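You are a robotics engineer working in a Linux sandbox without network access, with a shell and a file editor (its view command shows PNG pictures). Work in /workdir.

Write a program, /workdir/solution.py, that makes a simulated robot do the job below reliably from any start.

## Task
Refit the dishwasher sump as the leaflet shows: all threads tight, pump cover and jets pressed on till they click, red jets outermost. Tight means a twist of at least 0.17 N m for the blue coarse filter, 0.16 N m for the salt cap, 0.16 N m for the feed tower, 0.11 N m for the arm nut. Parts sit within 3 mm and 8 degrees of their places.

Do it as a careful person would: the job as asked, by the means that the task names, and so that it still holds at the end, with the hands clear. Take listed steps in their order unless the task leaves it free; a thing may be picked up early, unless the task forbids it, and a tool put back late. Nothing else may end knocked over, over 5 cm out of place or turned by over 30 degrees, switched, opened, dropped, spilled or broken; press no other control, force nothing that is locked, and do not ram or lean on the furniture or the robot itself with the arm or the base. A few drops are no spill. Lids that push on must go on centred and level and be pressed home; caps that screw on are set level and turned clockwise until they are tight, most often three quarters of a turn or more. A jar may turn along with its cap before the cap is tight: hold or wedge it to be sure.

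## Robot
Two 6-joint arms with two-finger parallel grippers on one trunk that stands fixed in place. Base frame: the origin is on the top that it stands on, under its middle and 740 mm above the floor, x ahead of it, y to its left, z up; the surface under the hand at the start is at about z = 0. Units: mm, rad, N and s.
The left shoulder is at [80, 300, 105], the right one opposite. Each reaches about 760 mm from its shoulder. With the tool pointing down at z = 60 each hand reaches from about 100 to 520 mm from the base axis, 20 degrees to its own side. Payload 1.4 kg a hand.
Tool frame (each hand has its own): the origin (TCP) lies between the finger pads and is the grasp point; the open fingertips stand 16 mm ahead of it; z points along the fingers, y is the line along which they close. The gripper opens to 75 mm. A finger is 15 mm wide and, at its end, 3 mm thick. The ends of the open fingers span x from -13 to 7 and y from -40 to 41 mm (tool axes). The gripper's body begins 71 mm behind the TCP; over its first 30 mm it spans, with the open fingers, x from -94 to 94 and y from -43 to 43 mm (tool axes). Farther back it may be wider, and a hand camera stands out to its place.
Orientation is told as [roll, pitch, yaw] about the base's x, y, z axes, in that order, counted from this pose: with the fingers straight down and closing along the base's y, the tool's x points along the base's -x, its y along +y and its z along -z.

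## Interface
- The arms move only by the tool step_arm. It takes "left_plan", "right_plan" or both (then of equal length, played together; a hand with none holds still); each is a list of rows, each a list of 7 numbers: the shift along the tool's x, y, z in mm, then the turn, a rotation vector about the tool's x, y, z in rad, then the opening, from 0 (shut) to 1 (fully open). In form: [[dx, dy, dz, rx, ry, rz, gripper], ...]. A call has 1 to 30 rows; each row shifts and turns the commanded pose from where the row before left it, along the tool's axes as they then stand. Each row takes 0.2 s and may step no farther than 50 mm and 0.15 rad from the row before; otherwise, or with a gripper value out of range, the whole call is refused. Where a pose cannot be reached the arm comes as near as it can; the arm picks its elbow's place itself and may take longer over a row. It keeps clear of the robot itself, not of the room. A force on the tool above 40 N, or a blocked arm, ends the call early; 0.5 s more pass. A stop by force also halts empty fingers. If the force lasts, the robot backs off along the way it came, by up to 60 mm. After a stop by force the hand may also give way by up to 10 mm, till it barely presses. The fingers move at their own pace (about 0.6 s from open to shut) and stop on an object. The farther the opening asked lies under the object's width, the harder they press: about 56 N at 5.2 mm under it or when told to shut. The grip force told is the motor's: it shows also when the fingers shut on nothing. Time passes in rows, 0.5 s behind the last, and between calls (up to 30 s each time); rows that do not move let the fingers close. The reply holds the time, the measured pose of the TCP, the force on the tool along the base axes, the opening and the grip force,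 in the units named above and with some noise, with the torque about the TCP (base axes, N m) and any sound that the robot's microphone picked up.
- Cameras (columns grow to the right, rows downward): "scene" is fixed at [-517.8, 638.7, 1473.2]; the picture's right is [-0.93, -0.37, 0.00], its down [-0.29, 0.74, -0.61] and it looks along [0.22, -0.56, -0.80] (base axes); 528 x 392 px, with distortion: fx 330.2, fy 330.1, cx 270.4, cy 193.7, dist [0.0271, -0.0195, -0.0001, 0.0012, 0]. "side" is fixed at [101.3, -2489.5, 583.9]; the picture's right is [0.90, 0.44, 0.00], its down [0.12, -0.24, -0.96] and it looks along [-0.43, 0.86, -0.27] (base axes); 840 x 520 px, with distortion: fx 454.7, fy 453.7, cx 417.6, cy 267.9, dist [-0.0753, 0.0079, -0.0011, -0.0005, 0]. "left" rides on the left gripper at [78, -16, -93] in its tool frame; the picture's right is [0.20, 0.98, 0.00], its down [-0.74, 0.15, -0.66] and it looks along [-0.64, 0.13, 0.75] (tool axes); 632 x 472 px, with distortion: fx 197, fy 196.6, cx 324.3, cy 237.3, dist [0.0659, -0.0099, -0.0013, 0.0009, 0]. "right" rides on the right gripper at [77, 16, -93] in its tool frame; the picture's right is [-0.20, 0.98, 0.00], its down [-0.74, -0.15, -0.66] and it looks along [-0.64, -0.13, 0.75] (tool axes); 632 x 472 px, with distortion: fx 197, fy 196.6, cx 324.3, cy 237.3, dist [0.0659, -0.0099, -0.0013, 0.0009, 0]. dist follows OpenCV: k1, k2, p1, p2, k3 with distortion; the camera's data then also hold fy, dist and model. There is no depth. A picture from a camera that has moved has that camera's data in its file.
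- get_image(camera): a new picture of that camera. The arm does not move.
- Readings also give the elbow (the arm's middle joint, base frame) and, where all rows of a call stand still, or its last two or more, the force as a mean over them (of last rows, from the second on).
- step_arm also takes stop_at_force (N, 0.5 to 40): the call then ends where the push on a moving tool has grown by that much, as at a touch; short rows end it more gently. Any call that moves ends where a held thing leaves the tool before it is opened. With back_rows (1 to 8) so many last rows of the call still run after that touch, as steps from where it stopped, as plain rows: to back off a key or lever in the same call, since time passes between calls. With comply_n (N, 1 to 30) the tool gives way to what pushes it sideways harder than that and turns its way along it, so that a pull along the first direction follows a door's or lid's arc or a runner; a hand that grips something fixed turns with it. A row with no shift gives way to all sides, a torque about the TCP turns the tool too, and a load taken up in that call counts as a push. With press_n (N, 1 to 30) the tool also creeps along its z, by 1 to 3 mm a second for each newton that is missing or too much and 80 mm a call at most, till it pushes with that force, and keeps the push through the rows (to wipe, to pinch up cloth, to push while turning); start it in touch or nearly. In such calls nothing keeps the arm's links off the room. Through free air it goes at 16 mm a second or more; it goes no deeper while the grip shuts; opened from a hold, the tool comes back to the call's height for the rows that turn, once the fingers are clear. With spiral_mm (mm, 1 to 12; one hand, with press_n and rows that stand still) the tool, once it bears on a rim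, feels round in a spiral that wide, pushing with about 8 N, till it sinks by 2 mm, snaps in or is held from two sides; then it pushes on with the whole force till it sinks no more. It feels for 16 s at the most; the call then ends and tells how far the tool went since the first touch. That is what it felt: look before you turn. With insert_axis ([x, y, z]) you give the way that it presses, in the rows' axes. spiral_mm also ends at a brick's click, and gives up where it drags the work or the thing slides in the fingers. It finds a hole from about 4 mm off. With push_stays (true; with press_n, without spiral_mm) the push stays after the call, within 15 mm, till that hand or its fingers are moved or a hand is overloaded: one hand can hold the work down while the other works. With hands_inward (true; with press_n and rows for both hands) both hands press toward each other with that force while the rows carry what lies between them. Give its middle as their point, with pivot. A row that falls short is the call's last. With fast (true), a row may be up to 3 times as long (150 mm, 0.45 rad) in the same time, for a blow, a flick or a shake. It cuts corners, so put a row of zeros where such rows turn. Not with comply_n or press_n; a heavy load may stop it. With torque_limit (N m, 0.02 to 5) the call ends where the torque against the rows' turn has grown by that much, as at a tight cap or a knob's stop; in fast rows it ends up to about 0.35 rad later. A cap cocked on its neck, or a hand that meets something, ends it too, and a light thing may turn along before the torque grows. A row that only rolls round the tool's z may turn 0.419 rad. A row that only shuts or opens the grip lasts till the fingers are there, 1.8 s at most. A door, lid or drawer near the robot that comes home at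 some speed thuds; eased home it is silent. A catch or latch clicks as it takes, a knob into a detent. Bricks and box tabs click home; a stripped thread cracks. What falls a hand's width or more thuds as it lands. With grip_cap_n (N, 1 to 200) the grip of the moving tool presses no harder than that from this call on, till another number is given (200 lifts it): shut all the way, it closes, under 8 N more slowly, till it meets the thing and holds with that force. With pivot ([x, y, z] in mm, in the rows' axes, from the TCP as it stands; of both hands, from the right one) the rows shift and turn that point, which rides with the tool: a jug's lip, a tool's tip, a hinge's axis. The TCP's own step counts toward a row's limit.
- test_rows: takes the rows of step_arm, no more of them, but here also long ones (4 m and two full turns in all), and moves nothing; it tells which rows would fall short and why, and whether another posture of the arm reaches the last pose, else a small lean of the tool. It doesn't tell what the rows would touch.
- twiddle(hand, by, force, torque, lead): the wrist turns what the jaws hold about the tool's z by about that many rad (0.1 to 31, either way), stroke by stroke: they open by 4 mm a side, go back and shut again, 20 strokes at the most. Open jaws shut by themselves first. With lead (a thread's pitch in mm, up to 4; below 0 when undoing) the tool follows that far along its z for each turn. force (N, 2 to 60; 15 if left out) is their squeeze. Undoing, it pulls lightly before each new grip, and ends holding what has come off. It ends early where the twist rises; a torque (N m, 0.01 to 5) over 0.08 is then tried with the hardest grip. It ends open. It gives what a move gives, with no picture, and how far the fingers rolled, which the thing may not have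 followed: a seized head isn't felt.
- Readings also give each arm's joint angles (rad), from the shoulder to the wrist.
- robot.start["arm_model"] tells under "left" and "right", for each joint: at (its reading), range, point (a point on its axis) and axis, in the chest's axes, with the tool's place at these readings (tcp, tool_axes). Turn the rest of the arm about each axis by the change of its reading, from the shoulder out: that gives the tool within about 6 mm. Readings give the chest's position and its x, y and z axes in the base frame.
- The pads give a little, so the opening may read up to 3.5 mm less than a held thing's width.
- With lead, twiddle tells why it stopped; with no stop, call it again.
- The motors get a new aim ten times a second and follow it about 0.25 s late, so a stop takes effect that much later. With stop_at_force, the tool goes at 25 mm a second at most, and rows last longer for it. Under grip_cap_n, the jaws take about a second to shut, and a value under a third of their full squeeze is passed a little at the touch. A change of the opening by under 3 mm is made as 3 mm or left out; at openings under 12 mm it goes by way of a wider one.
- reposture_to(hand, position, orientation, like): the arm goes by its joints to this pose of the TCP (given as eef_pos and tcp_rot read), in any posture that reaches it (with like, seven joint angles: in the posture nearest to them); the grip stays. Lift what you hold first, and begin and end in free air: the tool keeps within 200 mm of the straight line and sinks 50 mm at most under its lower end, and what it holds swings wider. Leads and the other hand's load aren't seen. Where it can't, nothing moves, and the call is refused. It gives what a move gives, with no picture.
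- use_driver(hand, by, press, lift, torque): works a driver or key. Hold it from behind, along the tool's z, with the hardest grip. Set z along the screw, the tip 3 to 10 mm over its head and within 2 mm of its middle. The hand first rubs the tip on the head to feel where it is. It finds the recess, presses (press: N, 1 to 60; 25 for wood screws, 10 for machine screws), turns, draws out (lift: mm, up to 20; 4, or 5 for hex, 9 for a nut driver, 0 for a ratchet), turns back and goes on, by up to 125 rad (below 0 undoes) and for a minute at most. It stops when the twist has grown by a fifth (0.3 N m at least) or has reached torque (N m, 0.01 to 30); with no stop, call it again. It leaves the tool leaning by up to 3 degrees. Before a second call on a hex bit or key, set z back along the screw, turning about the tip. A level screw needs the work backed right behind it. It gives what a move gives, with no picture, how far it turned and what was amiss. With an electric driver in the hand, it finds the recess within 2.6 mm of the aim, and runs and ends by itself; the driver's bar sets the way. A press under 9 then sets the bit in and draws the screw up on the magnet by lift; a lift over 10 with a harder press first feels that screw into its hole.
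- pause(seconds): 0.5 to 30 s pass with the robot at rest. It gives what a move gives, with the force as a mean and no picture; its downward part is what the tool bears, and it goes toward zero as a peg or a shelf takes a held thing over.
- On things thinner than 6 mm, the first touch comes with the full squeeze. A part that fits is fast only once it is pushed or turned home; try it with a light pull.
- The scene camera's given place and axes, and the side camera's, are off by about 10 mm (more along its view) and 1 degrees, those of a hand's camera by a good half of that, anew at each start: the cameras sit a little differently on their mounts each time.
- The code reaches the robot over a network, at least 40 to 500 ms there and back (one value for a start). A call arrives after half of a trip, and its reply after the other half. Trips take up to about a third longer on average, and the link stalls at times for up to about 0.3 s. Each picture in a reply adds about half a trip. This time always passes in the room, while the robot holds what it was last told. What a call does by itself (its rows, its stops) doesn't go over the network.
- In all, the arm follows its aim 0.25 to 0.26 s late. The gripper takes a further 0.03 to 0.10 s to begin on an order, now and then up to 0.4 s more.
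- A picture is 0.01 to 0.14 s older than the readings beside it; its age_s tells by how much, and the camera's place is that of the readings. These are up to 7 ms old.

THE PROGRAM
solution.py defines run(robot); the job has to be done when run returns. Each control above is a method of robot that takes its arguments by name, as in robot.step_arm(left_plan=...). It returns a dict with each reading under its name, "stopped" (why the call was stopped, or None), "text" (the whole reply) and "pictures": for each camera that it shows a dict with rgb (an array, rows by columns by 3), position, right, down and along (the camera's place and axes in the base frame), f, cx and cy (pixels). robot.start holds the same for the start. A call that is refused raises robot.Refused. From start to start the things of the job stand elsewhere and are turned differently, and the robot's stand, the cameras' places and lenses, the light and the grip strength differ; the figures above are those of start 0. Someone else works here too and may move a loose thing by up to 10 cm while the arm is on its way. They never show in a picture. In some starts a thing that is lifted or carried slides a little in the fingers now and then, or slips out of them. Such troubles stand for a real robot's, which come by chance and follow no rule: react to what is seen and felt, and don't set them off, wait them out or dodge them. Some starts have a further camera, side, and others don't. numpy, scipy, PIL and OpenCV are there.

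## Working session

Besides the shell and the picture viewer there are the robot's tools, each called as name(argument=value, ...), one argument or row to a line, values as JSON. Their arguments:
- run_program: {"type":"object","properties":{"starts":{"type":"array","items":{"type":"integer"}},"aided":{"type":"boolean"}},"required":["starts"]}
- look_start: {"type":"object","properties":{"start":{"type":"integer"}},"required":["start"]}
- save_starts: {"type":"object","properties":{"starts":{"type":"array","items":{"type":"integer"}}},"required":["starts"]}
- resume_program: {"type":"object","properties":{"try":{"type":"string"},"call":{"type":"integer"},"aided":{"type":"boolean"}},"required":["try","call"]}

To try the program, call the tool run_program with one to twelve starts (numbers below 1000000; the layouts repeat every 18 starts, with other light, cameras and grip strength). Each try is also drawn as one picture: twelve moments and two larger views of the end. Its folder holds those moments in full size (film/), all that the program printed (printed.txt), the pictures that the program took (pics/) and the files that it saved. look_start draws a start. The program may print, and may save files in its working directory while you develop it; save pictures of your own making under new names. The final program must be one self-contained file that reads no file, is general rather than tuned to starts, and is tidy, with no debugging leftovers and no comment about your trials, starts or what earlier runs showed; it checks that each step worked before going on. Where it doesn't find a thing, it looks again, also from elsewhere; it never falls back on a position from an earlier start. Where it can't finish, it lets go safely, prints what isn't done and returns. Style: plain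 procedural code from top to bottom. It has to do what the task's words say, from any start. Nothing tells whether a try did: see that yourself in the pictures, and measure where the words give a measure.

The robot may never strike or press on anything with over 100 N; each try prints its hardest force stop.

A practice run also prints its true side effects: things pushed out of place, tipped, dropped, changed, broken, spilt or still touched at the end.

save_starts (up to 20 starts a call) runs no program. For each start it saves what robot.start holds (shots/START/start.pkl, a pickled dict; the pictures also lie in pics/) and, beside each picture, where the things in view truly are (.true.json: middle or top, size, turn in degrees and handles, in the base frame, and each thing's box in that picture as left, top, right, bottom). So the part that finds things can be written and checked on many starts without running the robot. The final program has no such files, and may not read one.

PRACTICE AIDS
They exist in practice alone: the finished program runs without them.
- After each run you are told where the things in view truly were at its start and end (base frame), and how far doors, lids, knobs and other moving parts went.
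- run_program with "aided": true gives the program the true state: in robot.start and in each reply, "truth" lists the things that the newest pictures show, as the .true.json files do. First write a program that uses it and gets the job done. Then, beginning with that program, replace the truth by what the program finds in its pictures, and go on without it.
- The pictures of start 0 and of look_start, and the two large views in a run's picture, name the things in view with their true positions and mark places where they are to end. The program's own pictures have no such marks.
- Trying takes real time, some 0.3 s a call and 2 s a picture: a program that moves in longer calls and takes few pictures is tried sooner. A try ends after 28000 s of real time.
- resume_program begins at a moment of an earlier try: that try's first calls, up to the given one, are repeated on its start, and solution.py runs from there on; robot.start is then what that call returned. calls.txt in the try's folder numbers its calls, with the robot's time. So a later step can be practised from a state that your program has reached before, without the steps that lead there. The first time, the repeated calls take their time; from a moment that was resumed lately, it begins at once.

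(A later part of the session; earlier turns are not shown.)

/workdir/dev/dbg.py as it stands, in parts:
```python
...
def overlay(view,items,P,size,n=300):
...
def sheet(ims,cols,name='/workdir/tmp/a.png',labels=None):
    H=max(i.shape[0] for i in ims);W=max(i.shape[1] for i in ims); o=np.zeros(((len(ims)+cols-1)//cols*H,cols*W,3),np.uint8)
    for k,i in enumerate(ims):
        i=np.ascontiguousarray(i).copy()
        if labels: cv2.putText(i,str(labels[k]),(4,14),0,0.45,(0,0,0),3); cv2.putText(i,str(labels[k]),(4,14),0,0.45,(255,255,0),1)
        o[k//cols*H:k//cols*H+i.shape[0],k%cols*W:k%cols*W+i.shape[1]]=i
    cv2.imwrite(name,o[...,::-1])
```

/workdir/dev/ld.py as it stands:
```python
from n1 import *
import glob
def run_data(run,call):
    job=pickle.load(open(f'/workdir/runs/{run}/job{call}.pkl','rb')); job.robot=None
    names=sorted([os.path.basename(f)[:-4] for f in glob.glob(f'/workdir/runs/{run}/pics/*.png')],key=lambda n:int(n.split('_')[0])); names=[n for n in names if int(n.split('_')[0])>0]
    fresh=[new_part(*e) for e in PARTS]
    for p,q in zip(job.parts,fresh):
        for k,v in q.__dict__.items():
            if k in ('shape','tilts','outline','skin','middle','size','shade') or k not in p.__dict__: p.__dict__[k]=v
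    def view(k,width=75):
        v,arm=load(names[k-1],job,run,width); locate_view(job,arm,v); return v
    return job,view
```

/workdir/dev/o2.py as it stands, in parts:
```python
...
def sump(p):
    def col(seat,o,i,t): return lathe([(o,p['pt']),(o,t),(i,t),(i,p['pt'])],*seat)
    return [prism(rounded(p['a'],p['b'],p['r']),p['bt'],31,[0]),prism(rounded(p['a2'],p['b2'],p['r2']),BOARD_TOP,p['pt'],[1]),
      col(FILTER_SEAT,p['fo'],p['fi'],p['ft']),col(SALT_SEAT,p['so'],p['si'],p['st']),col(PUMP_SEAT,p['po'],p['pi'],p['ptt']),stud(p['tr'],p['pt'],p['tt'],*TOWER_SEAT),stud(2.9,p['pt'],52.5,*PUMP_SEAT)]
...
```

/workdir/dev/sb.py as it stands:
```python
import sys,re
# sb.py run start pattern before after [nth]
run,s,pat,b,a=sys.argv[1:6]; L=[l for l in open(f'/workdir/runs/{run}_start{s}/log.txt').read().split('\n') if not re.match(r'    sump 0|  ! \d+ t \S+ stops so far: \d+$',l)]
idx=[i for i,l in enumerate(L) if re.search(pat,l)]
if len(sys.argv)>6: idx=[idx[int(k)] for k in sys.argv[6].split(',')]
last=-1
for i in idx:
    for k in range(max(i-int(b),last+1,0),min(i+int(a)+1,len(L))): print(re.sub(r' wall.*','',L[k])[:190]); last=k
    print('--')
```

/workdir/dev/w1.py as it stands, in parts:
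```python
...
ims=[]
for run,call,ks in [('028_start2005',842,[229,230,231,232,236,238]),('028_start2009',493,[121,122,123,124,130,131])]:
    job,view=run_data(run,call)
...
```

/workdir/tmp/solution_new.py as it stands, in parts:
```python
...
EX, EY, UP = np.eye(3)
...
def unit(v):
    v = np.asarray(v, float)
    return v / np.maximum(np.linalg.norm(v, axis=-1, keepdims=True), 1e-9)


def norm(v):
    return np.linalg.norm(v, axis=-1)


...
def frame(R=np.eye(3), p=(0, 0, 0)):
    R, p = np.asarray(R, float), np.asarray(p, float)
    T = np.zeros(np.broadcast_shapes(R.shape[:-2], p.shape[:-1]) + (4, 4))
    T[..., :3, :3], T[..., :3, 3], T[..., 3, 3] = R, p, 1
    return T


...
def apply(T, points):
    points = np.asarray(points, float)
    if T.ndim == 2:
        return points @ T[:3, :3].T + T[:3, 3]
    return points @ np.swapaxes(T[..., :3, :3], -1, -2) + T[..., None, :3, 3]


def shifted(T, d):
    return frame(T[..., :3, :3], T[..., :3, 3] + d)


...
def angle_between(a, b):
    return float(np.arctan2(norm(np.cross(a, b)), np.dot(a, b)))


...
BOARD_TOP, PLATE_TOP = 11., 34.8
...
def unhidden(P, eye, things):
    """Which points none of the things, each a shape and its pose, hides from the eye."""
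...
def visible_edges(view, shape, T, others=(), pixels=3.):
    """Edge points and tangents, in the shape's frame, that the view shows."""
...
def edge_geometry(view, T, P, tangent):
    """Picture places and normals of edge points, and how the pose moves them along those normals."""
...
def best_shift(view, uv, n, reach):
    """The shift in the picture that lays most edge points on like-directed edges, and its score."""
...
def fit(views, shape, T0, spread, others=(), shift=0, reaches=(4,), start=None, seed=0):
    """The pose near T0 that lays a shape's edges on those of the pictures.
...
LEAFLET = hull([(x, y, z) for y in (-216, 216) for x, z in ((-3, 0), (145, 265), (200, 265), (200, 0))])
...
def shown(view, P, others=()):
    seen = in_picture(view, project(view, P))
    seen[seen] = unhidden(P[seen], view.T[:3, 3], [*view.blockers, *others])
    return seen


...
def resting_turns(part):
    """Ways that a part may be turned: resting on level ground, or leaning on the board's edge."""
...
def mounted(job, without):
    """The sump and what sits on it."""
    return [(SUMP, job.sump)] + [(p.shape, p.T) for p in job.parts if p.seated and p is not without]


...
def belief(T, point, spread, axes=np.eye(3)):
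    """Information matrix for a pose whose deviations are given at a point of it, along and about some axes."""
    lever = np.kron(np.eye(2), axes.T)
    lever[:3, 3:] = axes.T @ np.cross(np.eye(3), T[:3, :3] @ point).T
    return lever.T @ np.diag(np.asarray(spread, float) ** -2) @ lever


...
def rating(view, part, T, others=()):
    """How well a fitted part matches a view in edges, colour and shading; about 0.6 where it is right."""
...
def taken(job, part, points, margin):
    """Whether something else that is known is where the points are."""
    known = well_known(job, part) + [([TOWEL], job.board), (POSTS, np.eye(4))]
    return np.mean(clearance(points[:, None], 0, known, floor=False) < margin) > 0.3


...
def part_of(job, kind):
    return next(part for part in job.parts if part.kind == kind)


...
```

View /workdir/tmp/a.png

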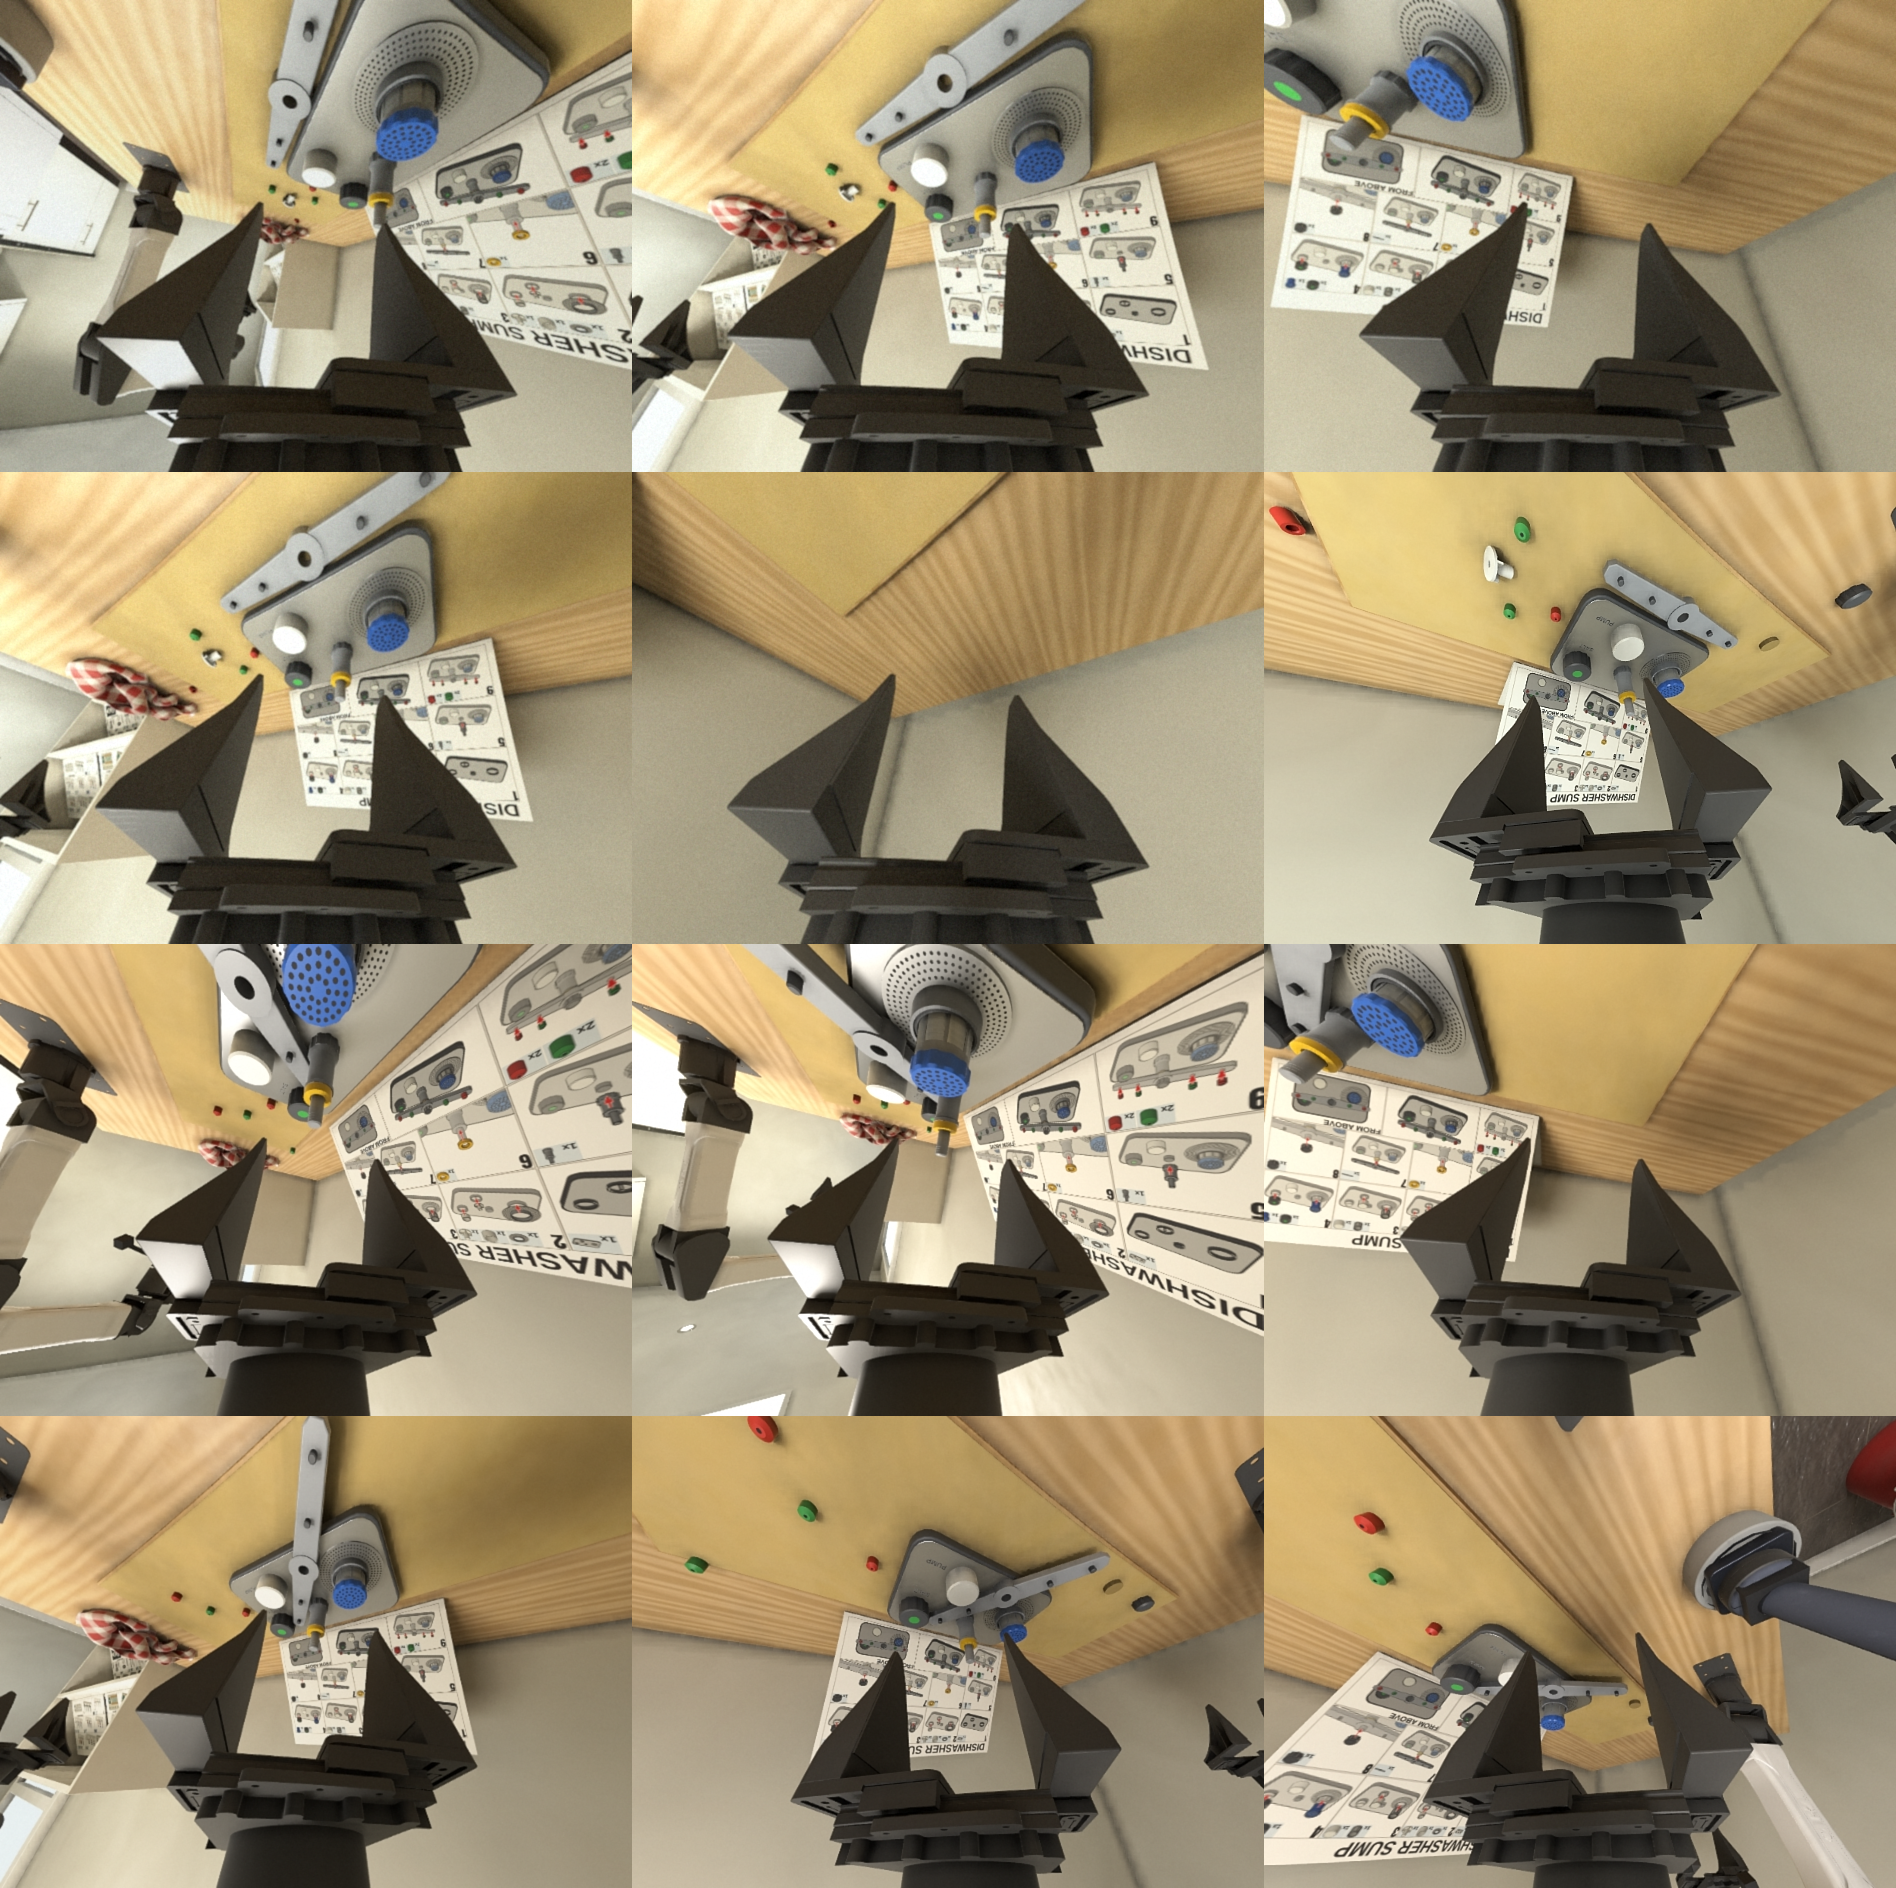

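```bash
cd /workdir; cat > dev/w2.py <<'E'
import re,glob
for d in sorted(glob.glob('/workdir/runs/028_start*')):
    L=open(d+'/log.txt').read().split('\n')
    for i,l in enumerate(L):
        if l.startswith('DROP'):
            keep=next(x for x in L[i:] if x.startswith('KEEP'))
            t=[x for x in L[i:i+14] if 'inspect' in x and 'true [' in x]
            j=next((k for k in range(i+1,len(L)) if L[k].startswith(('  plan','TRACE'))),len(L)-1)
            n=sum(x.startswith('  inspect') for x in L[i:j])
            print(d[-4:],l[5:30],keep,re.sub(r'.*?(p\d+).* true (\[.*?\] tilt \d+ yaw \S+).*',r'\1 \2',t[0]) if t else None,'looks',n,L[j][:24])
E
python dev/w2.py; python dev/sb.py 028 2002 "DROP impeller" 0 60 | grep -v "^      #\|again\|^    " | cut -c1-170 | head -50
```

```text
2000 salt strainer travel row  KEEP 61 p28 [358.0, -33.0, 24.0] tilt 180 yaw 145.0 looks 2   plan left 9.52 lean -1
2000 fine filter travel row 2  KEEP 150 p57 [413.0, 527.0, 32.0] tilt 0 yaw 8.0 looks 2   plan left 2.54 lean 10
2000 feed tower travel row 24  KEEP 371 p99 [284.0, 484.0, 28.0] tilt 91 yaw -167.0 looks 1   plan left 4.86 lean 50
2000 spray arm travel row 3 of KEEP 528 p129 [242.0, 163.0, 24.0] tilt 161 yaw -93.0 looks 2   plan left 1003.76 lean
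2001 impeller travel row 2 of  KEEP 142 p44 [241.0, -318.0, 25.0] tilt 0 yaw 85.0 looks 1   plan right 2.58 lean 1
2001 pump cover travel row 8 o KEEP 212 None looks 0   plan right 2.56 lean 1
2001 spray arm travel row 6 of KEEP 544 p121 [277.0, 84.0, 34.0] tilt 90 yaw -89.0 looks 3   plan left 1003.43 lean
2002 flat sieve travel row 2 o KEEP 39 p21 [433.0, 283.0, 19.0] tilt 0 yaw -92.0 looks 2   plan left 2.52 lean 5.
2002 impeller travel row 5 of  KEEP 113 p44 [273.0, 0.0, 22.0] tilt 113 yaw -10.0 looks 2   plan left 1002.55 lean
2002 arm nut travel row 6 of 7 KEEP 752 p196 [295.0, 399.0, 26.0] tilt 90 yaw 129.0 looks 1   plan left 6.51 lean 70
2002 green jet travel row 5 of KEEP 952 p229 [471.0, -319.0, 19.0] tilt 90 yaw -159.0 looks 1   plan right 8.36 lean 1
2002 red jet travel row 3 of 8 KEEP 1026 p250 [476.0, -212.0, 20.0] tilt 0 yaw 158.0 looks 2   plan right 2.65 lean 2
2003 flat sieve travel row 6 o KEEP 39 p21 [392.0, 268.0, 55.0] tilt 15 yaw -114.0 looks 1   plan left 2.90 lean -2
2003 spray arm travel row 2 of KEEP 579 p147 [238.0, 182.0, 24.0] tilt 0 yaw -88.0 looks 4   plan left 4.02 lean 25
2003 red jet travel row 3 of 7 KEEP 939 p229 [458.0, -14.0, 20.0] tilt 0 yaw -77.0 looks 1   plan right 3.30 lean 3
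2003 red jet travel row 4 of 1 KEEP 1009 p250 [434.0, 0.0, 20.0] tilt 0 yaw -174.0 looks 2   plan right 5.51 lean 2
2004 flat sieve travel row 3 o KEEP 39 p21 [410.0, 259.0, 39.0] tilt 24 yaw -104.0 looks 3   plan left 2.65 lean 25
2004 salt strainer travel row  KEEP 114 p51 [351.0, -142.0, 24.0] tilt 0 yaw -88.0 looks 2   plan right 2.74 lean 2
2004 spray arm travel row 2 of KEEP 527 p131 [260.0, 72.0, 24.0] tilt 0 yaw -90.0 looks 2   plan left 3.19 lean 30
2004 green jet travel row 8 of KEEP 744 p167 [493.0, -264.0, 19.0] tilt 90 yaw -155.0 looks 2   plan right 4.34 lean 7
2005 flat sieve travel row 5 o KEEP 40 p21 [412.0, 202.0, 42.0] tilt 28 yaw -106.0 looks 2   plan left 2.53 lean 5.
2005 impeller travel row 7 of  KEEP 119 p44 [277.0, 22.0, 28.0] tilt 86 yaw 91.0 looks 6   plan left 1002.52 lean
2005 pump cover travel row 3 o KEEP 491 p172 [187.0, 105.0, 25.0] tilt 90 yaw 45.0 looks 2   plan right 4.55 lean -
2005 spray arm travel row 3 of KEEP 842 p230 [283.0, 72.0, 24.0] tilt 0 yaw -90.0 looks 13 TRACE Traceback (most re
2006 fine filter travel row 3  KEEP 116 p42 [452.0, 260.0, 32.0] tilt 0 yaw 23.0 looks 2   plan left 2.56 lean 15
2006 spray arm travel row 11 o KEEP 489 p115 [385.0, -149.0, 58.0] tilt 90 yaw -89.0 looks 1   plan right 1003.60 lea
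2006 spray arm travel row 6 of KEEP 512 p122 [233.0, -153.0, 24.0] tilt 0 yaw -87.0 looks 1   plan right 4.08 lean 3
2006 arm nut travel row 4 of 1 KEEP 569 p138 [223.0, 131.0, 21.0] tilt 0 yaw -168.0 looks 2   plan right 3.01 lean 3
2006 red jet travel row 6 of 1 KEEP 848 p184 [417.0, -165.0, 131.0] tilt 0 yaw 90.0 looks 3   plan right 12.53 lean 
2007 fine filter travel row 10 KEEP 147 p56 [392.0, 233.0, 34.0] tilt 90 yaw 178.0 looks 2   plan left 3.73 lean -5
2007 pump cover travel row 2 o KEEP 196 p72 [261.0, -174.0, 28.0] tilt 0 yaw 146.0 looks 2   plan right 2.55 lean 1
2007 red jet travel row 5 of 8 KEEP 740 p159 [415.0, -186.0, 20.0] tilt 0 yaw -131.0 looks 2   plan right 2.73 lean 2
2008 feed tower travel row 21  KEEP 311 p75 [382.0, 405.0, 28.0] tilt 91 yaw 108.0 looks 2   plan left 7.74 lean 90
2008 spray arm travel row 3 of KEEP 511 p125 [239.0, 123.0, 24.0] tilt 0 yaw 106.0 looks 1   plan left 4.59 lean -1
2008 spray arm lift row 4 of 4 KEEP 591 p156 [282.0, 104.0, 34.0] tilt 31 yaw 93.0 looks 1   plan left 4.47 lean 30
2008 green jet travel row 15 o KEEP 868 None looks 2   plan right 2.70 lean 3
2008 red jet travel row 5 of 6 KEEP 993 p260 [470.0, -53.0, 20.0] tilt 0 yaw 132.0 looks 1   plan left 2.64 lean 25
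2009 flat sieve travel row 2 o KEEP 39 p21 [429.0, 234.0, 19.0] tilt 0 yaw -91.0 looks 2   plan left 2.52 lean 10
2009 spray arm travel row 2 of KEEP 443 p101 [219.0, 73.0, 24.0] tilt 0 yaw -106.0 looks 2   plan left 3.95 lean 30
2009 spray arm travel row 7 of KEEP 493 p122 [333.0, 37.0, 49.0] tilt 3 yaw -39.0 looks 8   plan left 1003.49 lean
2011 impeller travel row 13 of KEEP 86 p35 [253.0, -336.0, 25.0] tilt 0 yaw -33.0 looks 1   plan right 2.70 lean 5
2011 pump cover travel row 6 o KEEP 153 p56 [236.0, -51.0, 36.0] tilt 90 yaw -87.0 looks 1   plan right 3.45 lean -
2011 coarse filter travel row  KEEP 288 p80 [318.0, 132.0, 37.0] tilt 180 yaw -13.0 looks 2   plan left 1002.59 lean
2011 bearing ring travel row 7 KEEP 557 p144 [335.0, 48.0, 94.0] tilt 0 yaw -105.0 looks 1 TRACE Traceback (most re
2013 feed tower travel row 25  KEEP 356 p82 [438.0, 150.0, 87.0] tilt 0 yaw -163.0 looks 13 TRACE Traceback (most re
DROP impeller travel row 5 of 5 call 111
SETBACK impeller it slipped out of the fingers
KEEP 113
  on seat snug [0.7 -0.7 -1.7] 0.28 free [1.4 -5.2 0.5] 4.66 0.35 104 miss 0.94
  inspect [350.8 -3.5 48.0] right ((0.12 [322.5 -42.3 35.9] 122.75) (0.12 [321.6 -44.9 38.8] 136.22) (0.11 [321.0 -48.8 41.0] 112.88) (0.10 [321.6 -43.3 38.7] 134.27))
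  inspect [278.5 -8.5 22.5] right ((0.72 [278.2 -7.9 22.2] 113.21) (0.72 [278.2 -7.9 22.2] 113.27) (0.71 [278.3 -7.9 22.2] 113.23) (0.71 [278.2 -7.9 22.2] 113.32))
  plan left 1002.55 lean 15.00 14 joints (-1.32 1.87 0.26 2.80 -0.89 -0.16) False
  plan left 1002.55 lean 15.00 14 joints (-1.32 1.87 0.26 2.80 -0.89 -0.16) False
  askew 0 0.04 35.00 [-1.0 0.2 0.1 0.2 1.0 -0.1 -0.1 -0.0 -1.0]
  grip left miss [-1.2 -0.6 0.2] width 27.60 33.00 F [-0.3 0.7 2.3]
  load [0.7 1.2 -0.5 0.2 1.2 0.9] 0.33 107 y 9.06
  put down 0 [167.5 530.7 16.9] 113.00 2.00
  load [0.8 0.3 0.3 0.2 0.3 -0.0] 0.24 108 y 9.35
  inspect [176.3 520.9 11.7] left ((0.77 [177.0 515.4 16.3] 113.23) (0.77 [177.0 515.4 16.3] 113.21) (0.77 [177.0 515.4 16.4] 113.24) (0.77 [177.0 515.4 16.3] 113.24))
  plan left 1002.55 lean 15.00 14 joints (0.49 1.38 1.56 2.02 -0.90 -0.17) False
  plan left 1002.55 lean 15.00 14 joints (0.49 1.38 1.56 2.02 -0.90 -0.17) False
  askew 0 0.00 35.00 [-0.3 -0.9 0.2 -1.0 0.3 -0.0 -0.0 -0.2 -1.0]
  grip left miss [-0.9 -1.2 0.1] width 32.40 33.00 F [-0.9 -1.6 0.2]
  load [0.6 0.6 -1.0 1.4 0.6 0.1] 0.66 103 y 8.51
  put down 0 [176.1 234.2 16.9] 113.00 2.16
  load [-0.2 0.2 0.3 0.1 -0.2 -0.2] 0.62 104 y 8.67
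  inspect [174.7 222.2 11.7] left ((0.62 [170.0 221.4 14.5] 113.37) (0.62 [170.0 221.4 14.5] 113.37) (0.62 [170.0 221.4 14.5] 113.37) (0.62 [170.0 221.4 14.5] 113.37))
  plan left 1002.55 lean 15.00 14 joints (-1.05 1.31 1.75 1.82 -0.34 -0.04) False
  plan left 1002.55 lean 15.00 14 joints (-1.05 1.31 1.75 1.82 -0.34 -0.04) False
  askew 0 0.05 35.00 [-0.9 -0.3 -0.2 -0.3 0.9 -0.2 0.2 -0.2 -1.0]
  grip left miss [0.2 -1.3 0.4] width 29.10 33.00 F [1.9 2.1 7.3]
  load [-1.1 0.5 0.5 1.2 -1.1 -0.7] 0.34 91 y 8.38
  put down 0 [164.0 442.1 16.9] 113.00 2.02
  load [0.9 0.4 2.0 1.4 0.1 0.1] 0.30 93 y 8.76
  inspect [175.2 442.9 11.8] left ((0.69 [179.8 448.4 14.3] 113.41) (0.68 [179.8 448.4 14.3] 113.47) (0.68 [179.8 448.4 14.3] 113.43) (0.68 [179.8 448.3 14.3] 113.37))
--
```

```bash
cd /workdir; cat > dev/w3.py <<'E'
from ld import *
import sys,time
def seek_by_edges(job, views, part):
    others, guesses = mounted(job, part), []
    spots = apply(job.sump, [(x, y, z) for x in range(-120, 121, 40) for y in range(-160, 161, 40) for z in (BOARD_TOP, PLATE_TOP)])
    for R, spot in [(R, spot) for R in resting_turns(part) for spot in spots]:
        T = frame(R, spot - R @ part.middle * (1, 1, 0) - (part.outline @ R[2]).min() * UP)
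        P, tangent = visible_edges(views[0], part.shape, T)
        if len(P) > 30:
            uv, n, J = edge_geometry(views[0], T, P, tangent)
            shift, score = best_shift(views[0], uv, n, int(min(24 * views[0].f[0] / norm(spot - views[0].T[:3, 3]), 60)))
            guesses.append((score, shifted(T, (*np.linalg.lstsq(J[:, :2], n @ shift, rcond=None)[0], 0))))
    guesses = [T for _, T in sorted(guesses, key=lambda g: -g[0]) if not taken(job, part, apply(T, part.skin), 0)][:30] 
    return sorted([fit(views, part.shape, T, belief(T, part.middle, [8, 8, 10, .15, .15, .1]), others, reaches=(10, 5, 3)) for T in guesses], key=lambda f: -f.score)
ims=[]
for run,call,ks,kind in [('028_start2005',842,[229,230],'spray arm'),('028_start2009',493,[121,122],'spray arm'),('028_start2013',356,[81,82],'tower'),('028_start2011',557,[143,144],'ring')]:
    job,view=run_data(run,call); part=part_of(job,kind)
    views=[view(k) for k in ks]
    t=time.time(); found=seek_by_edges(job,views,part); print(run,time.time()-t)
    for f in found[:10]: print('  %.2f'%f.score,f.count,apply(f.T,part.middle),np.degrees(angle_between(f.T[:3,2],UP)).round(),'%.2f'%np.mean([rating(v,part,f.T,mounted(job,part)) for v in views]))
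    ims+=[overlay(v,[(part.shape,found[0].T)],apply(found[0].T,part.middle),350) for v in views]
sheet(ims,4)
E
cd dev; python w3.py; grep -n "LOST" ../runs/028*/log.txt
```

```text
028_start2005 57.44029188156128
  0.61 392 [277.1  74.5  22.3] 1.0 0.65
  0.44 156 [305.2 104.   12.3] 109.0 0.14
  0.38 166 [269.4 211.1  21.4] 5.0 0.10
  0.37 184 [280.8 211.8  30.3] 6.0 0.10
  0.36 188 [297.5 225.5  41. ] 93.0 0.09
  0.36 271 [302.  180.4  40. ] 100.0 0.17
  0.35 185 [298.  224.7  38. ] 93.0 0.09
  0.35 128 [518.  -59.5  73.3] 90.0 0.14
  0.35 185 [297.8 224.9  39.7] 93.0 0.09
  0.34 383 [294.8 139.7  51.8] 96.0 0.16
028_start2009 53.957175493240356
  0.50 34 [284.  127.1  38. ] 91.0 0.08
  0.41 21 [366.3 172.6  32.6] 88.0 0.05
  0.38 70 [272.9 165.3  64.5] 98.0 0.07
  0.38 33 [292.4  92.5  27.9] 91.0 0.04
  0.38 39 [293.2 115.1  34.8] 88.0 0.05
  0.37 59 [297.6 152.6  55.8] 84.0 0.10
  0.37 90 [316.   83.1  32.4] 92.0 0.08
  0.36 20 [296.3 133.2  34.5] 88.0 0.05
  0.36 101 [291.4 116.7  56.9] 85.0 0.11
  0.35 215 [501.6 176.   61.1] 96.0 0.14
028_start2013 12.237955808639526
  0.51 288 [446.  141.3  86.9] 1.0 0.26
  0.50 16 [373.4 222.   27.2] 92.0 0.06
  0.44 17 [378.4 190.2  28.7] 89.0 0.05
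  0.42 183 [550.5 -41.8  45.9] 35.0 0.16
  0.41 21 [362.5 210.   51.4] 91.0 0.05
  0.35 247 [535.   29.6  46.5] 102.0 0.13
  0.34 249 [557.7  73.4  51.8] 94.0 0.14
  0.34 60 [371.5 173.6  59.8] 24.0 0.07
  0.33 342 [516.9  58.6  61. ] 95.0 0.14
  0.33 211 [497.8 111.4  90.7] 41.0 0.14
028_start2011 1.4829590320587158
  0.56 74 [479.2 -98.6  11.3] 43.0 0.18
  0.49 10 [353.2  99.7  44.6] 22.0 0.00
  0.45 117 [462.1 -57.9  40.9] 31.0 0.17
  0.42 115 [438.  -84.   50.9] 36.0 0.14
  0.41 14 [363.3  94.5  47.6] 20.0 0.09
  0.37 106 [480.5  63.5  42.6] 26.0 0.17
  0.35 12 [353.8  99.1  46.5] 20.0 0.06
  0.27 95 [ 470.2 -108.2   23.2] 19.0 0.10
  0.00 0 [369.6 121.7  21.1] 22.0 0.00
  0.00 0 [371.3 125.8  15.4] 0.0 0.00
../runs/028_start2000/log.txt:728:LOST spray arm the spray arm could not be fitted
../runs/028_start2002/log.txt:412:LOST impeller the impeller could not be fitted
../runs/028_start2005/log.txt:468:LOST impeller the impeller could not be fitted
../runs/028_start2005/log.txt:956:LOST spray arm the spray arm was not found
../runs/028_start2008/log.txt:871:LOST green jet the green jet was not found
../runs/028_start2009/log.txt:762:LOST spray arm the spray arm was not found
../runs/028_start2011/log.txt:575:LOST bearing ring the bearing ring was not found
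../runs/028_start2013/log.txt:447:LOST feed tower the feed tower was not found
```

View /workdir/tmp/a.png

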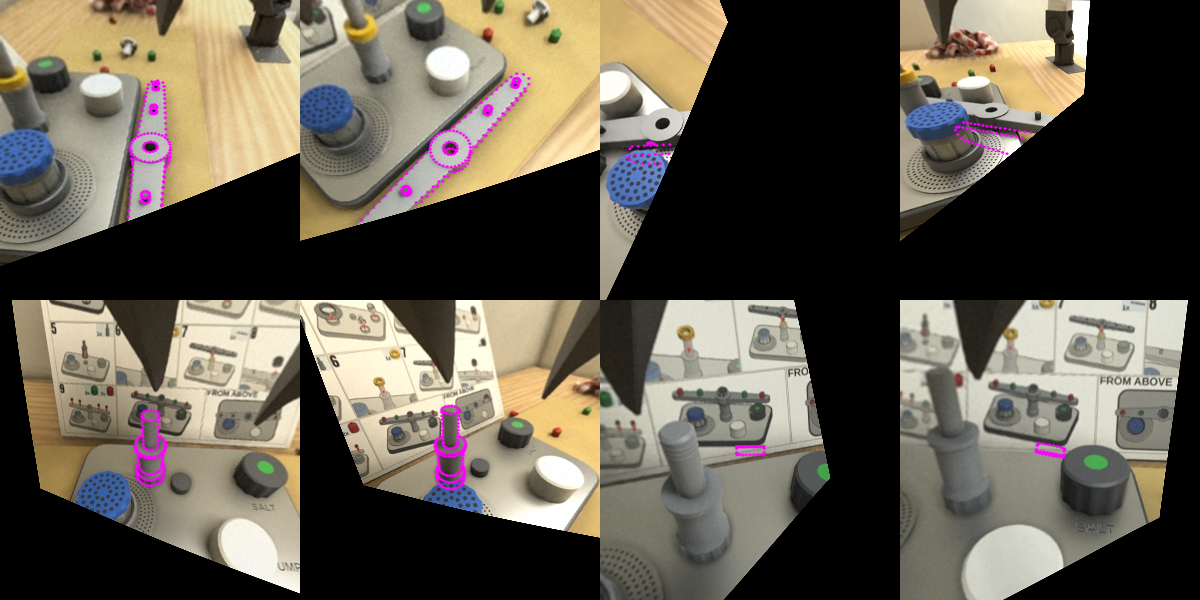

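```bash
cd /workdir; cat > dev/w3.py <<'E'
from ld import *
import sys,time
def seek_by_edges(job, views, part):
    others, guesses = mounted(job, part), []
    plate = apply(job.sump, [(x, y, PLATE_TOP) for x in range(-120, 121, 60) for y in range(-165, 166, 55)])
    views = sorted(views, key=lambda v: -shown(v, plate).mean() * unit(v.T[:3, 3] - job.sump[:3, 3])[2])[:3]
    for R, spot in [(R, spot) for R in resting_turns(part) for spot in np.vstack([plate, plate - 24 * UP])]:
        T = frame(R, spot - R @ part.middle * (1, 1, 0) - (part.outline @ R[2]).min() * UP)
        P, tangent = visible_edges(views[0], part.shape, T)
        if len(P) > 12:
            uv, n, J = edge_geometry(views[0], T, P, tangent)
            shift, score = best_shift(views[0], uv, n, int(min(32 * views[0].f[0] / norm(spot - views[0].T[:3, 3]), 60)))
            guesses.append(((score - 0.1) * len(P) ** 0.5, shifted(T, (*np.linalg.lstsq(J[:, :2], n @ shift, rcond=None)[0], 0))))
    guesses = [T for _, T in sorted(guesses, key=lambda g: -g[0])[:300] if not taken(job, part, apply(T, part.skin), 0)][:60] 
    out=[fit(views, part.shape, T, belief(T, part.middle, [8, 8, 10, .15, .15, .1]), others, reaches=(10, 5, 3)) for T in guesses]
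    for i,f in enumerate(out): f.i=i
    return sorted(out, key=lambda f: -(f.score-.25)*f.count**.5),views
ims=[]
for run,call,k0,kind in [('028_start2005',842,231,'spray arm'),('028_start2009',493,123,'spray arm'),('028_start2013',356,83,'tower'),('028_start2001',544,None,'spray arm')][:3]:
    job,view=run_data(run,call); part=part_of(job,kind)
    views=[view(k) for k in range(k0,k0+12)]
    t=time.time(); found,vs=seek_by_edges(job,views,part); print(run,time.time()-t,[[v is w for v in views].index(True) for w in vs])
    for f in found[:10]: print('  %.2f'%f.score,f.i,f.count,apply(f.T,part.middle),np.degrees(angle_between(f.T[:3,2],UP)).round())
    ims+=[overlay(v,[(part.shape,found[0].T)],apply(found[0].T,part.middle),350) for v in vs]
sheet(ims,3)
E
cd dev; python w3.py
```

```text
028_start2005 26.18058681488037 [1, 7, 2]
  0.62 19 662 [276.   75.3  23.7] 1.0
  0.62 47 661 [276.1  75.3  23.7] 2.0
  0.62 29 662 [276.   75.3  23.7] 2.0
  0.62 44 660 [276.   75.3  23.7] 2.0
  0.62 1 661 [276.   75.3  23.7] 2.0
  0.62 0 661 [276.   75.3  23.7] 2.0
  0.40 52 388 [509.2 125.2  26.8] 15.0
  0.38 22 451 [480.6  34.3  63.7] 102.0
  0.39 39 395 [492.   30.3  47.6] 94.0
  0.39 55 372 [515.2 162.1  22.2] 5.0
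028_start2009 24.33518075942993 [1, 7, 8]
  0.65 34 579 [334.3  35.8  47.6] 2.0
  0.65 11 579 [334.3  36.   47.5] 2.0
  0.37 24 297 [508.7 -30.4  42.6] 85.0
  0.38 58 230 [496.4 -33.1  63.9] 94.0
  0.35 29 274 [494.  -12.4  24.2] 82.0
  0.33 38 391 [474.7  -8.   67.9] 85.0
  0.35 59 195 [474.9 -11.6  22.1] 86.0
  0.32 3 381 [295.9  78.3  33.1] 91.0
  0.32 14 361 [282.2  89.2  35.1] 91.0
  0.33 12 302 [353.2  25.4  17.9] 8.0
028_start2013 6.898993730545044 [1, 7, 0]
  0.41 57 241 [543.2 278.3  43.2] 94.0
  0.39 4 312 [523.6 142.6  64.6] 99.0
  0.39 6 285 [535.3 135.8  50.2] 89.0
  0.40 45 224 [503.6 166.8  71.7] 19.0
  0.39 21 265 [545.2 136.4  39.1] 79.0
  0.38 24 300 [563.9 167.8  43. ] 85.0
  0.40 29 202 [511.5 159.6  57.3] 8.0
  0.38 14 266 [530.3 153.3  95.3] 28.0
  0.39 10 224 [475.1 168.3  70.9] 33.0
  0.37 46 277 [571.3  57.5  89.9] 22.0
```

View /workdir/tmp/a.png

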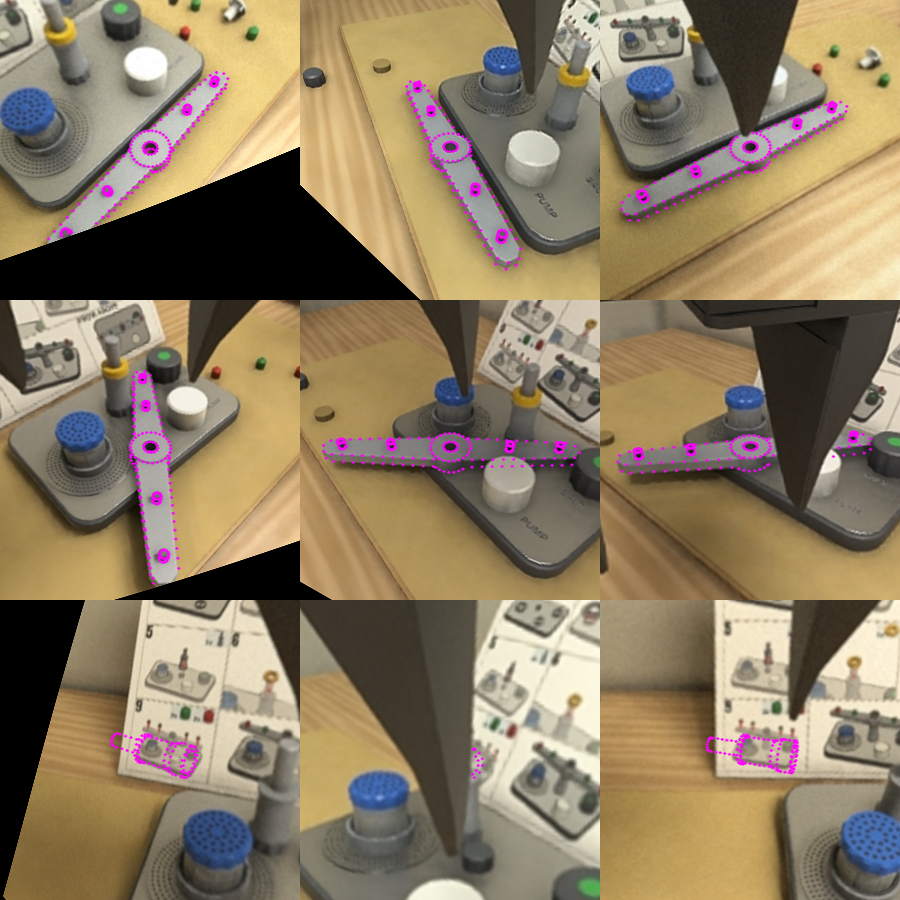

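```bash
cd /workdir; python - <<'E'
s=open('dev/w3.py').read()
s=s.replace("""        if len(P) > 12:
            uv, n, J = edge_geometry(views[0], T, P, tangent)
""","""        plain = unhidden(3 * apply(T, P) - 2 * views[0].T[:3, 3], views[0].T[:3, 3], [([LEAFLET], job.leaflet)])
        if plain.sum() > 12:
            uv, n, J = edge_geometry(views[0], T, P[plain], tangent[plain])
""").replace("(score - 0.1) * len(P) ** 0.5","(score - 0.1) * len(uv) ** 0.5")
s=s.replace("('028_start2001',544,None,'spray arm')][:3]","('028_start2003',39,22,'sieve'),('028_start2004',39,22,'sieve'),('028_start2005',40,22,'sieve')][2:]")
open('dev/w3.py','w').write(s)
E
cd dev; python w3.py
```

```text
028_start2013 7.066685676574707 [1, 7, 0]
  0.40 16 106 [476.6 -31.7  29. ] 89.0
  0.44 11 66 [478.2 -25.6  26.6] 90.0
  0.43 45 69 [477.4 -27.5  25.8] 90.0
  0.36 49 166 [476.6 -12.2  60.2] 18.0
  0.39 58 99 [476.2 -32.3  27.4] 86.0
  0.41 37 75 [486.9 -17.3  26.9] 97.0
  0.33 59 276 [500.9  -4.2  53.2] 82.0
  0.40 17 73 [489.4 -20.   23.9] 103.0
  0.37 1 100 [479.2 -28.7  30.4] 90.0
  0.33 40 232 [497.2 203.7  61.3] 90.0
028_start2003 4.176862955093384 [4, 5, 10]
  0.55 3 705 [400.9 277.6  54.1] 15.0
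  0.54 1 702 [400.9 277.6  54.1] 15.0
  0.54 0 701 [400.9 277.6  54.1] 15.0
  0.47 17 410 [479.1 147.3  62.9] 41.0
  0.44 7 461 [494.3  95.8  52.2] 26.0
  0.43 16 464 [467.5  82.2  50.9] 26.0
  0.40 14 594 [392.1 278.8  48.5] 32.0
  0.41 13 539 [490.8 203.3  68. ] 27.0
  0.42 47 381 [509.2 348.5  29.9] 34.0
  0.53 43 111 [497.   41.5  12.4] 169.0
028_start2004 3.614051580429077 [3, 9, 4]
  0.60 58 374 [414.8 257.3  38.7] 25.0
  0.53 19 292 [530.2  87.6  24.5] 39.0
  0.47 13 260 [529.1 231.8  24.3] 40.0
  0.41 12 311 [566.5  93.   59.5] 29.0
  0.38 7 382 [492.9 130.1  63.8] 29.0
  0.38 22 355 [529.8 214.5  59.2] 15.0
  0.40 59 232 [503.8 -59.1  34. ] 29.0
  0.38 11 266 [531.2 217.5  43.5] 171.0
  0.45 0 108 [388.2 143.   32.5] 11.0
  0.50 23 62 [443.  -37.8  24.1] 9.0
028_start2005 4.649011611938477 [0, 6, 5]
  0.46 34 423 [472.9 233.   55.1] 39.0
  0.39 46 364 [496.7 174.6  61.6] 31.0
  0.33 9 820 [406.3 208.3  42.8] 28.0
  0.32 39 639 [496.5 103.   58. ] 25.0
  0.36 23 237 [ 375.2 -102.3   25.1] 30.0
  0.39 41 100 [454.4 -10.3  48.6] 158.0
  0.54 49 20 [468.3 -56.3  12.9] 174.0
  0.33 44 198 [375.7 146.2  35.7] 3.0
  0.31 59 336 [397.5 157.5  29.2] 167.0
  0.38 38 62 [436.7 164.1  18.9] 3.0
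```

```bash
cd /workdir; cat dev/ed.py; cat dev/harness2.py; cat dev/stub2.py
```

```text
class F:
    def __init__(s,f): s.p='/workdir/'+f; s.s=open(s.p).read()
    def sub(s,a,b,n=1):
        assert s.s.count(a)==n,(s.p,a,s.s.count(a)); s.s=s.s.replace(a,b); s.w(); return s
    def between(s,a,b,new):
        i=s.s.index(a); j=s.s.index(b,i) if b else len(s.s); s.s=s.s[:i]+new+s.s[j:]; s.w(); return s
    def w(s): open(s.p,'w').write(s.s)
# fault injection: the harness opens the gripper in mid-carry
from harness import *
import inspect as insp, zlib
CH={'spray arm':1.0,'red jet':0.6,'green jet':0.25,'flat sieve':0.5}
class Dropper(Logger):
    def __init__(s,robot):
        Logger.__init__(s,robot); s.rng=np.random.default_rng(zlib.crc32(robot.start['pictures']['left']['rgb'].tobytes())); s.todo=[]; s.job=None
    def note(s,*a):
        s.sb=0; Logger.note(s,*a)
    def keep(s,job): s.job=job; Logger.keep(s,job)
    def arm_part(s,part):
        s.todo=[]
        if not part.seated and s.rng.random()<CH.get(part.name,0.22):
            s.todo=['lift' if s.rng.random()<0.2 else 'travel' for _ in range(2 if part.kind=='spray arm' else 1)]
    def step_arm(s,**k):
        call=Spy.__getattr__(s,'step_arm'); names=[f.function for f in insp.stack()[:7]]
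        key=[x for x in k if x.endswith('_plan')][0]; rows=k[key]
        arm=s.job and s.job.arms[key[:-5]]
        if not(s.todo and arm and arm.load and s.todo[0] in names and 'held_down' not in names and len(rows)>=4 and rows[0][6]==0): return call(**k)
        how=s.todo.pop(0); n=int(s.rng.integers(2,len(rows)+1)); rows=[list(r) for r in rows[:n+1]]
        for r in rows[n-1:]: r[6]=min((arm.width+16)/75,1)
        call(**{key:rows}); r=dict(call(**{key:[[0]*6+[0]]*2})); r['stopped']='left'; r['text']+=' left the tool'
        s.say('DROP',arm.load.name,how,'row',n,'of',len(k[key]),'call',s.n); return r
def run(robot):
    L=Dropper(robot); install0=j_job.install
    def install(job,part):
        L.arm_part(part)
        try: install0(job,part)
        except Unfinished as e:
            L.say('LOST',part.name,e); print('LOST',e); L.keep(job)
            if part.kind in ('tower','spray arm','ring','fine filter'): raise
            recover(job)
    j_job.install=install
    try: j_job.run(L)
    except Exception: L.say(traceback.format_exc()); print(traceback.format_exc()[-500:])
    L.note('PART','end')
import os; os.environ['OPENBLAS_NUM_THREADS']='1'; os.environ['OMP_NUM_THREADS']='1'
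import sys; sys.path.insert(0,'/workdir/dev')
from harness2 import run
```

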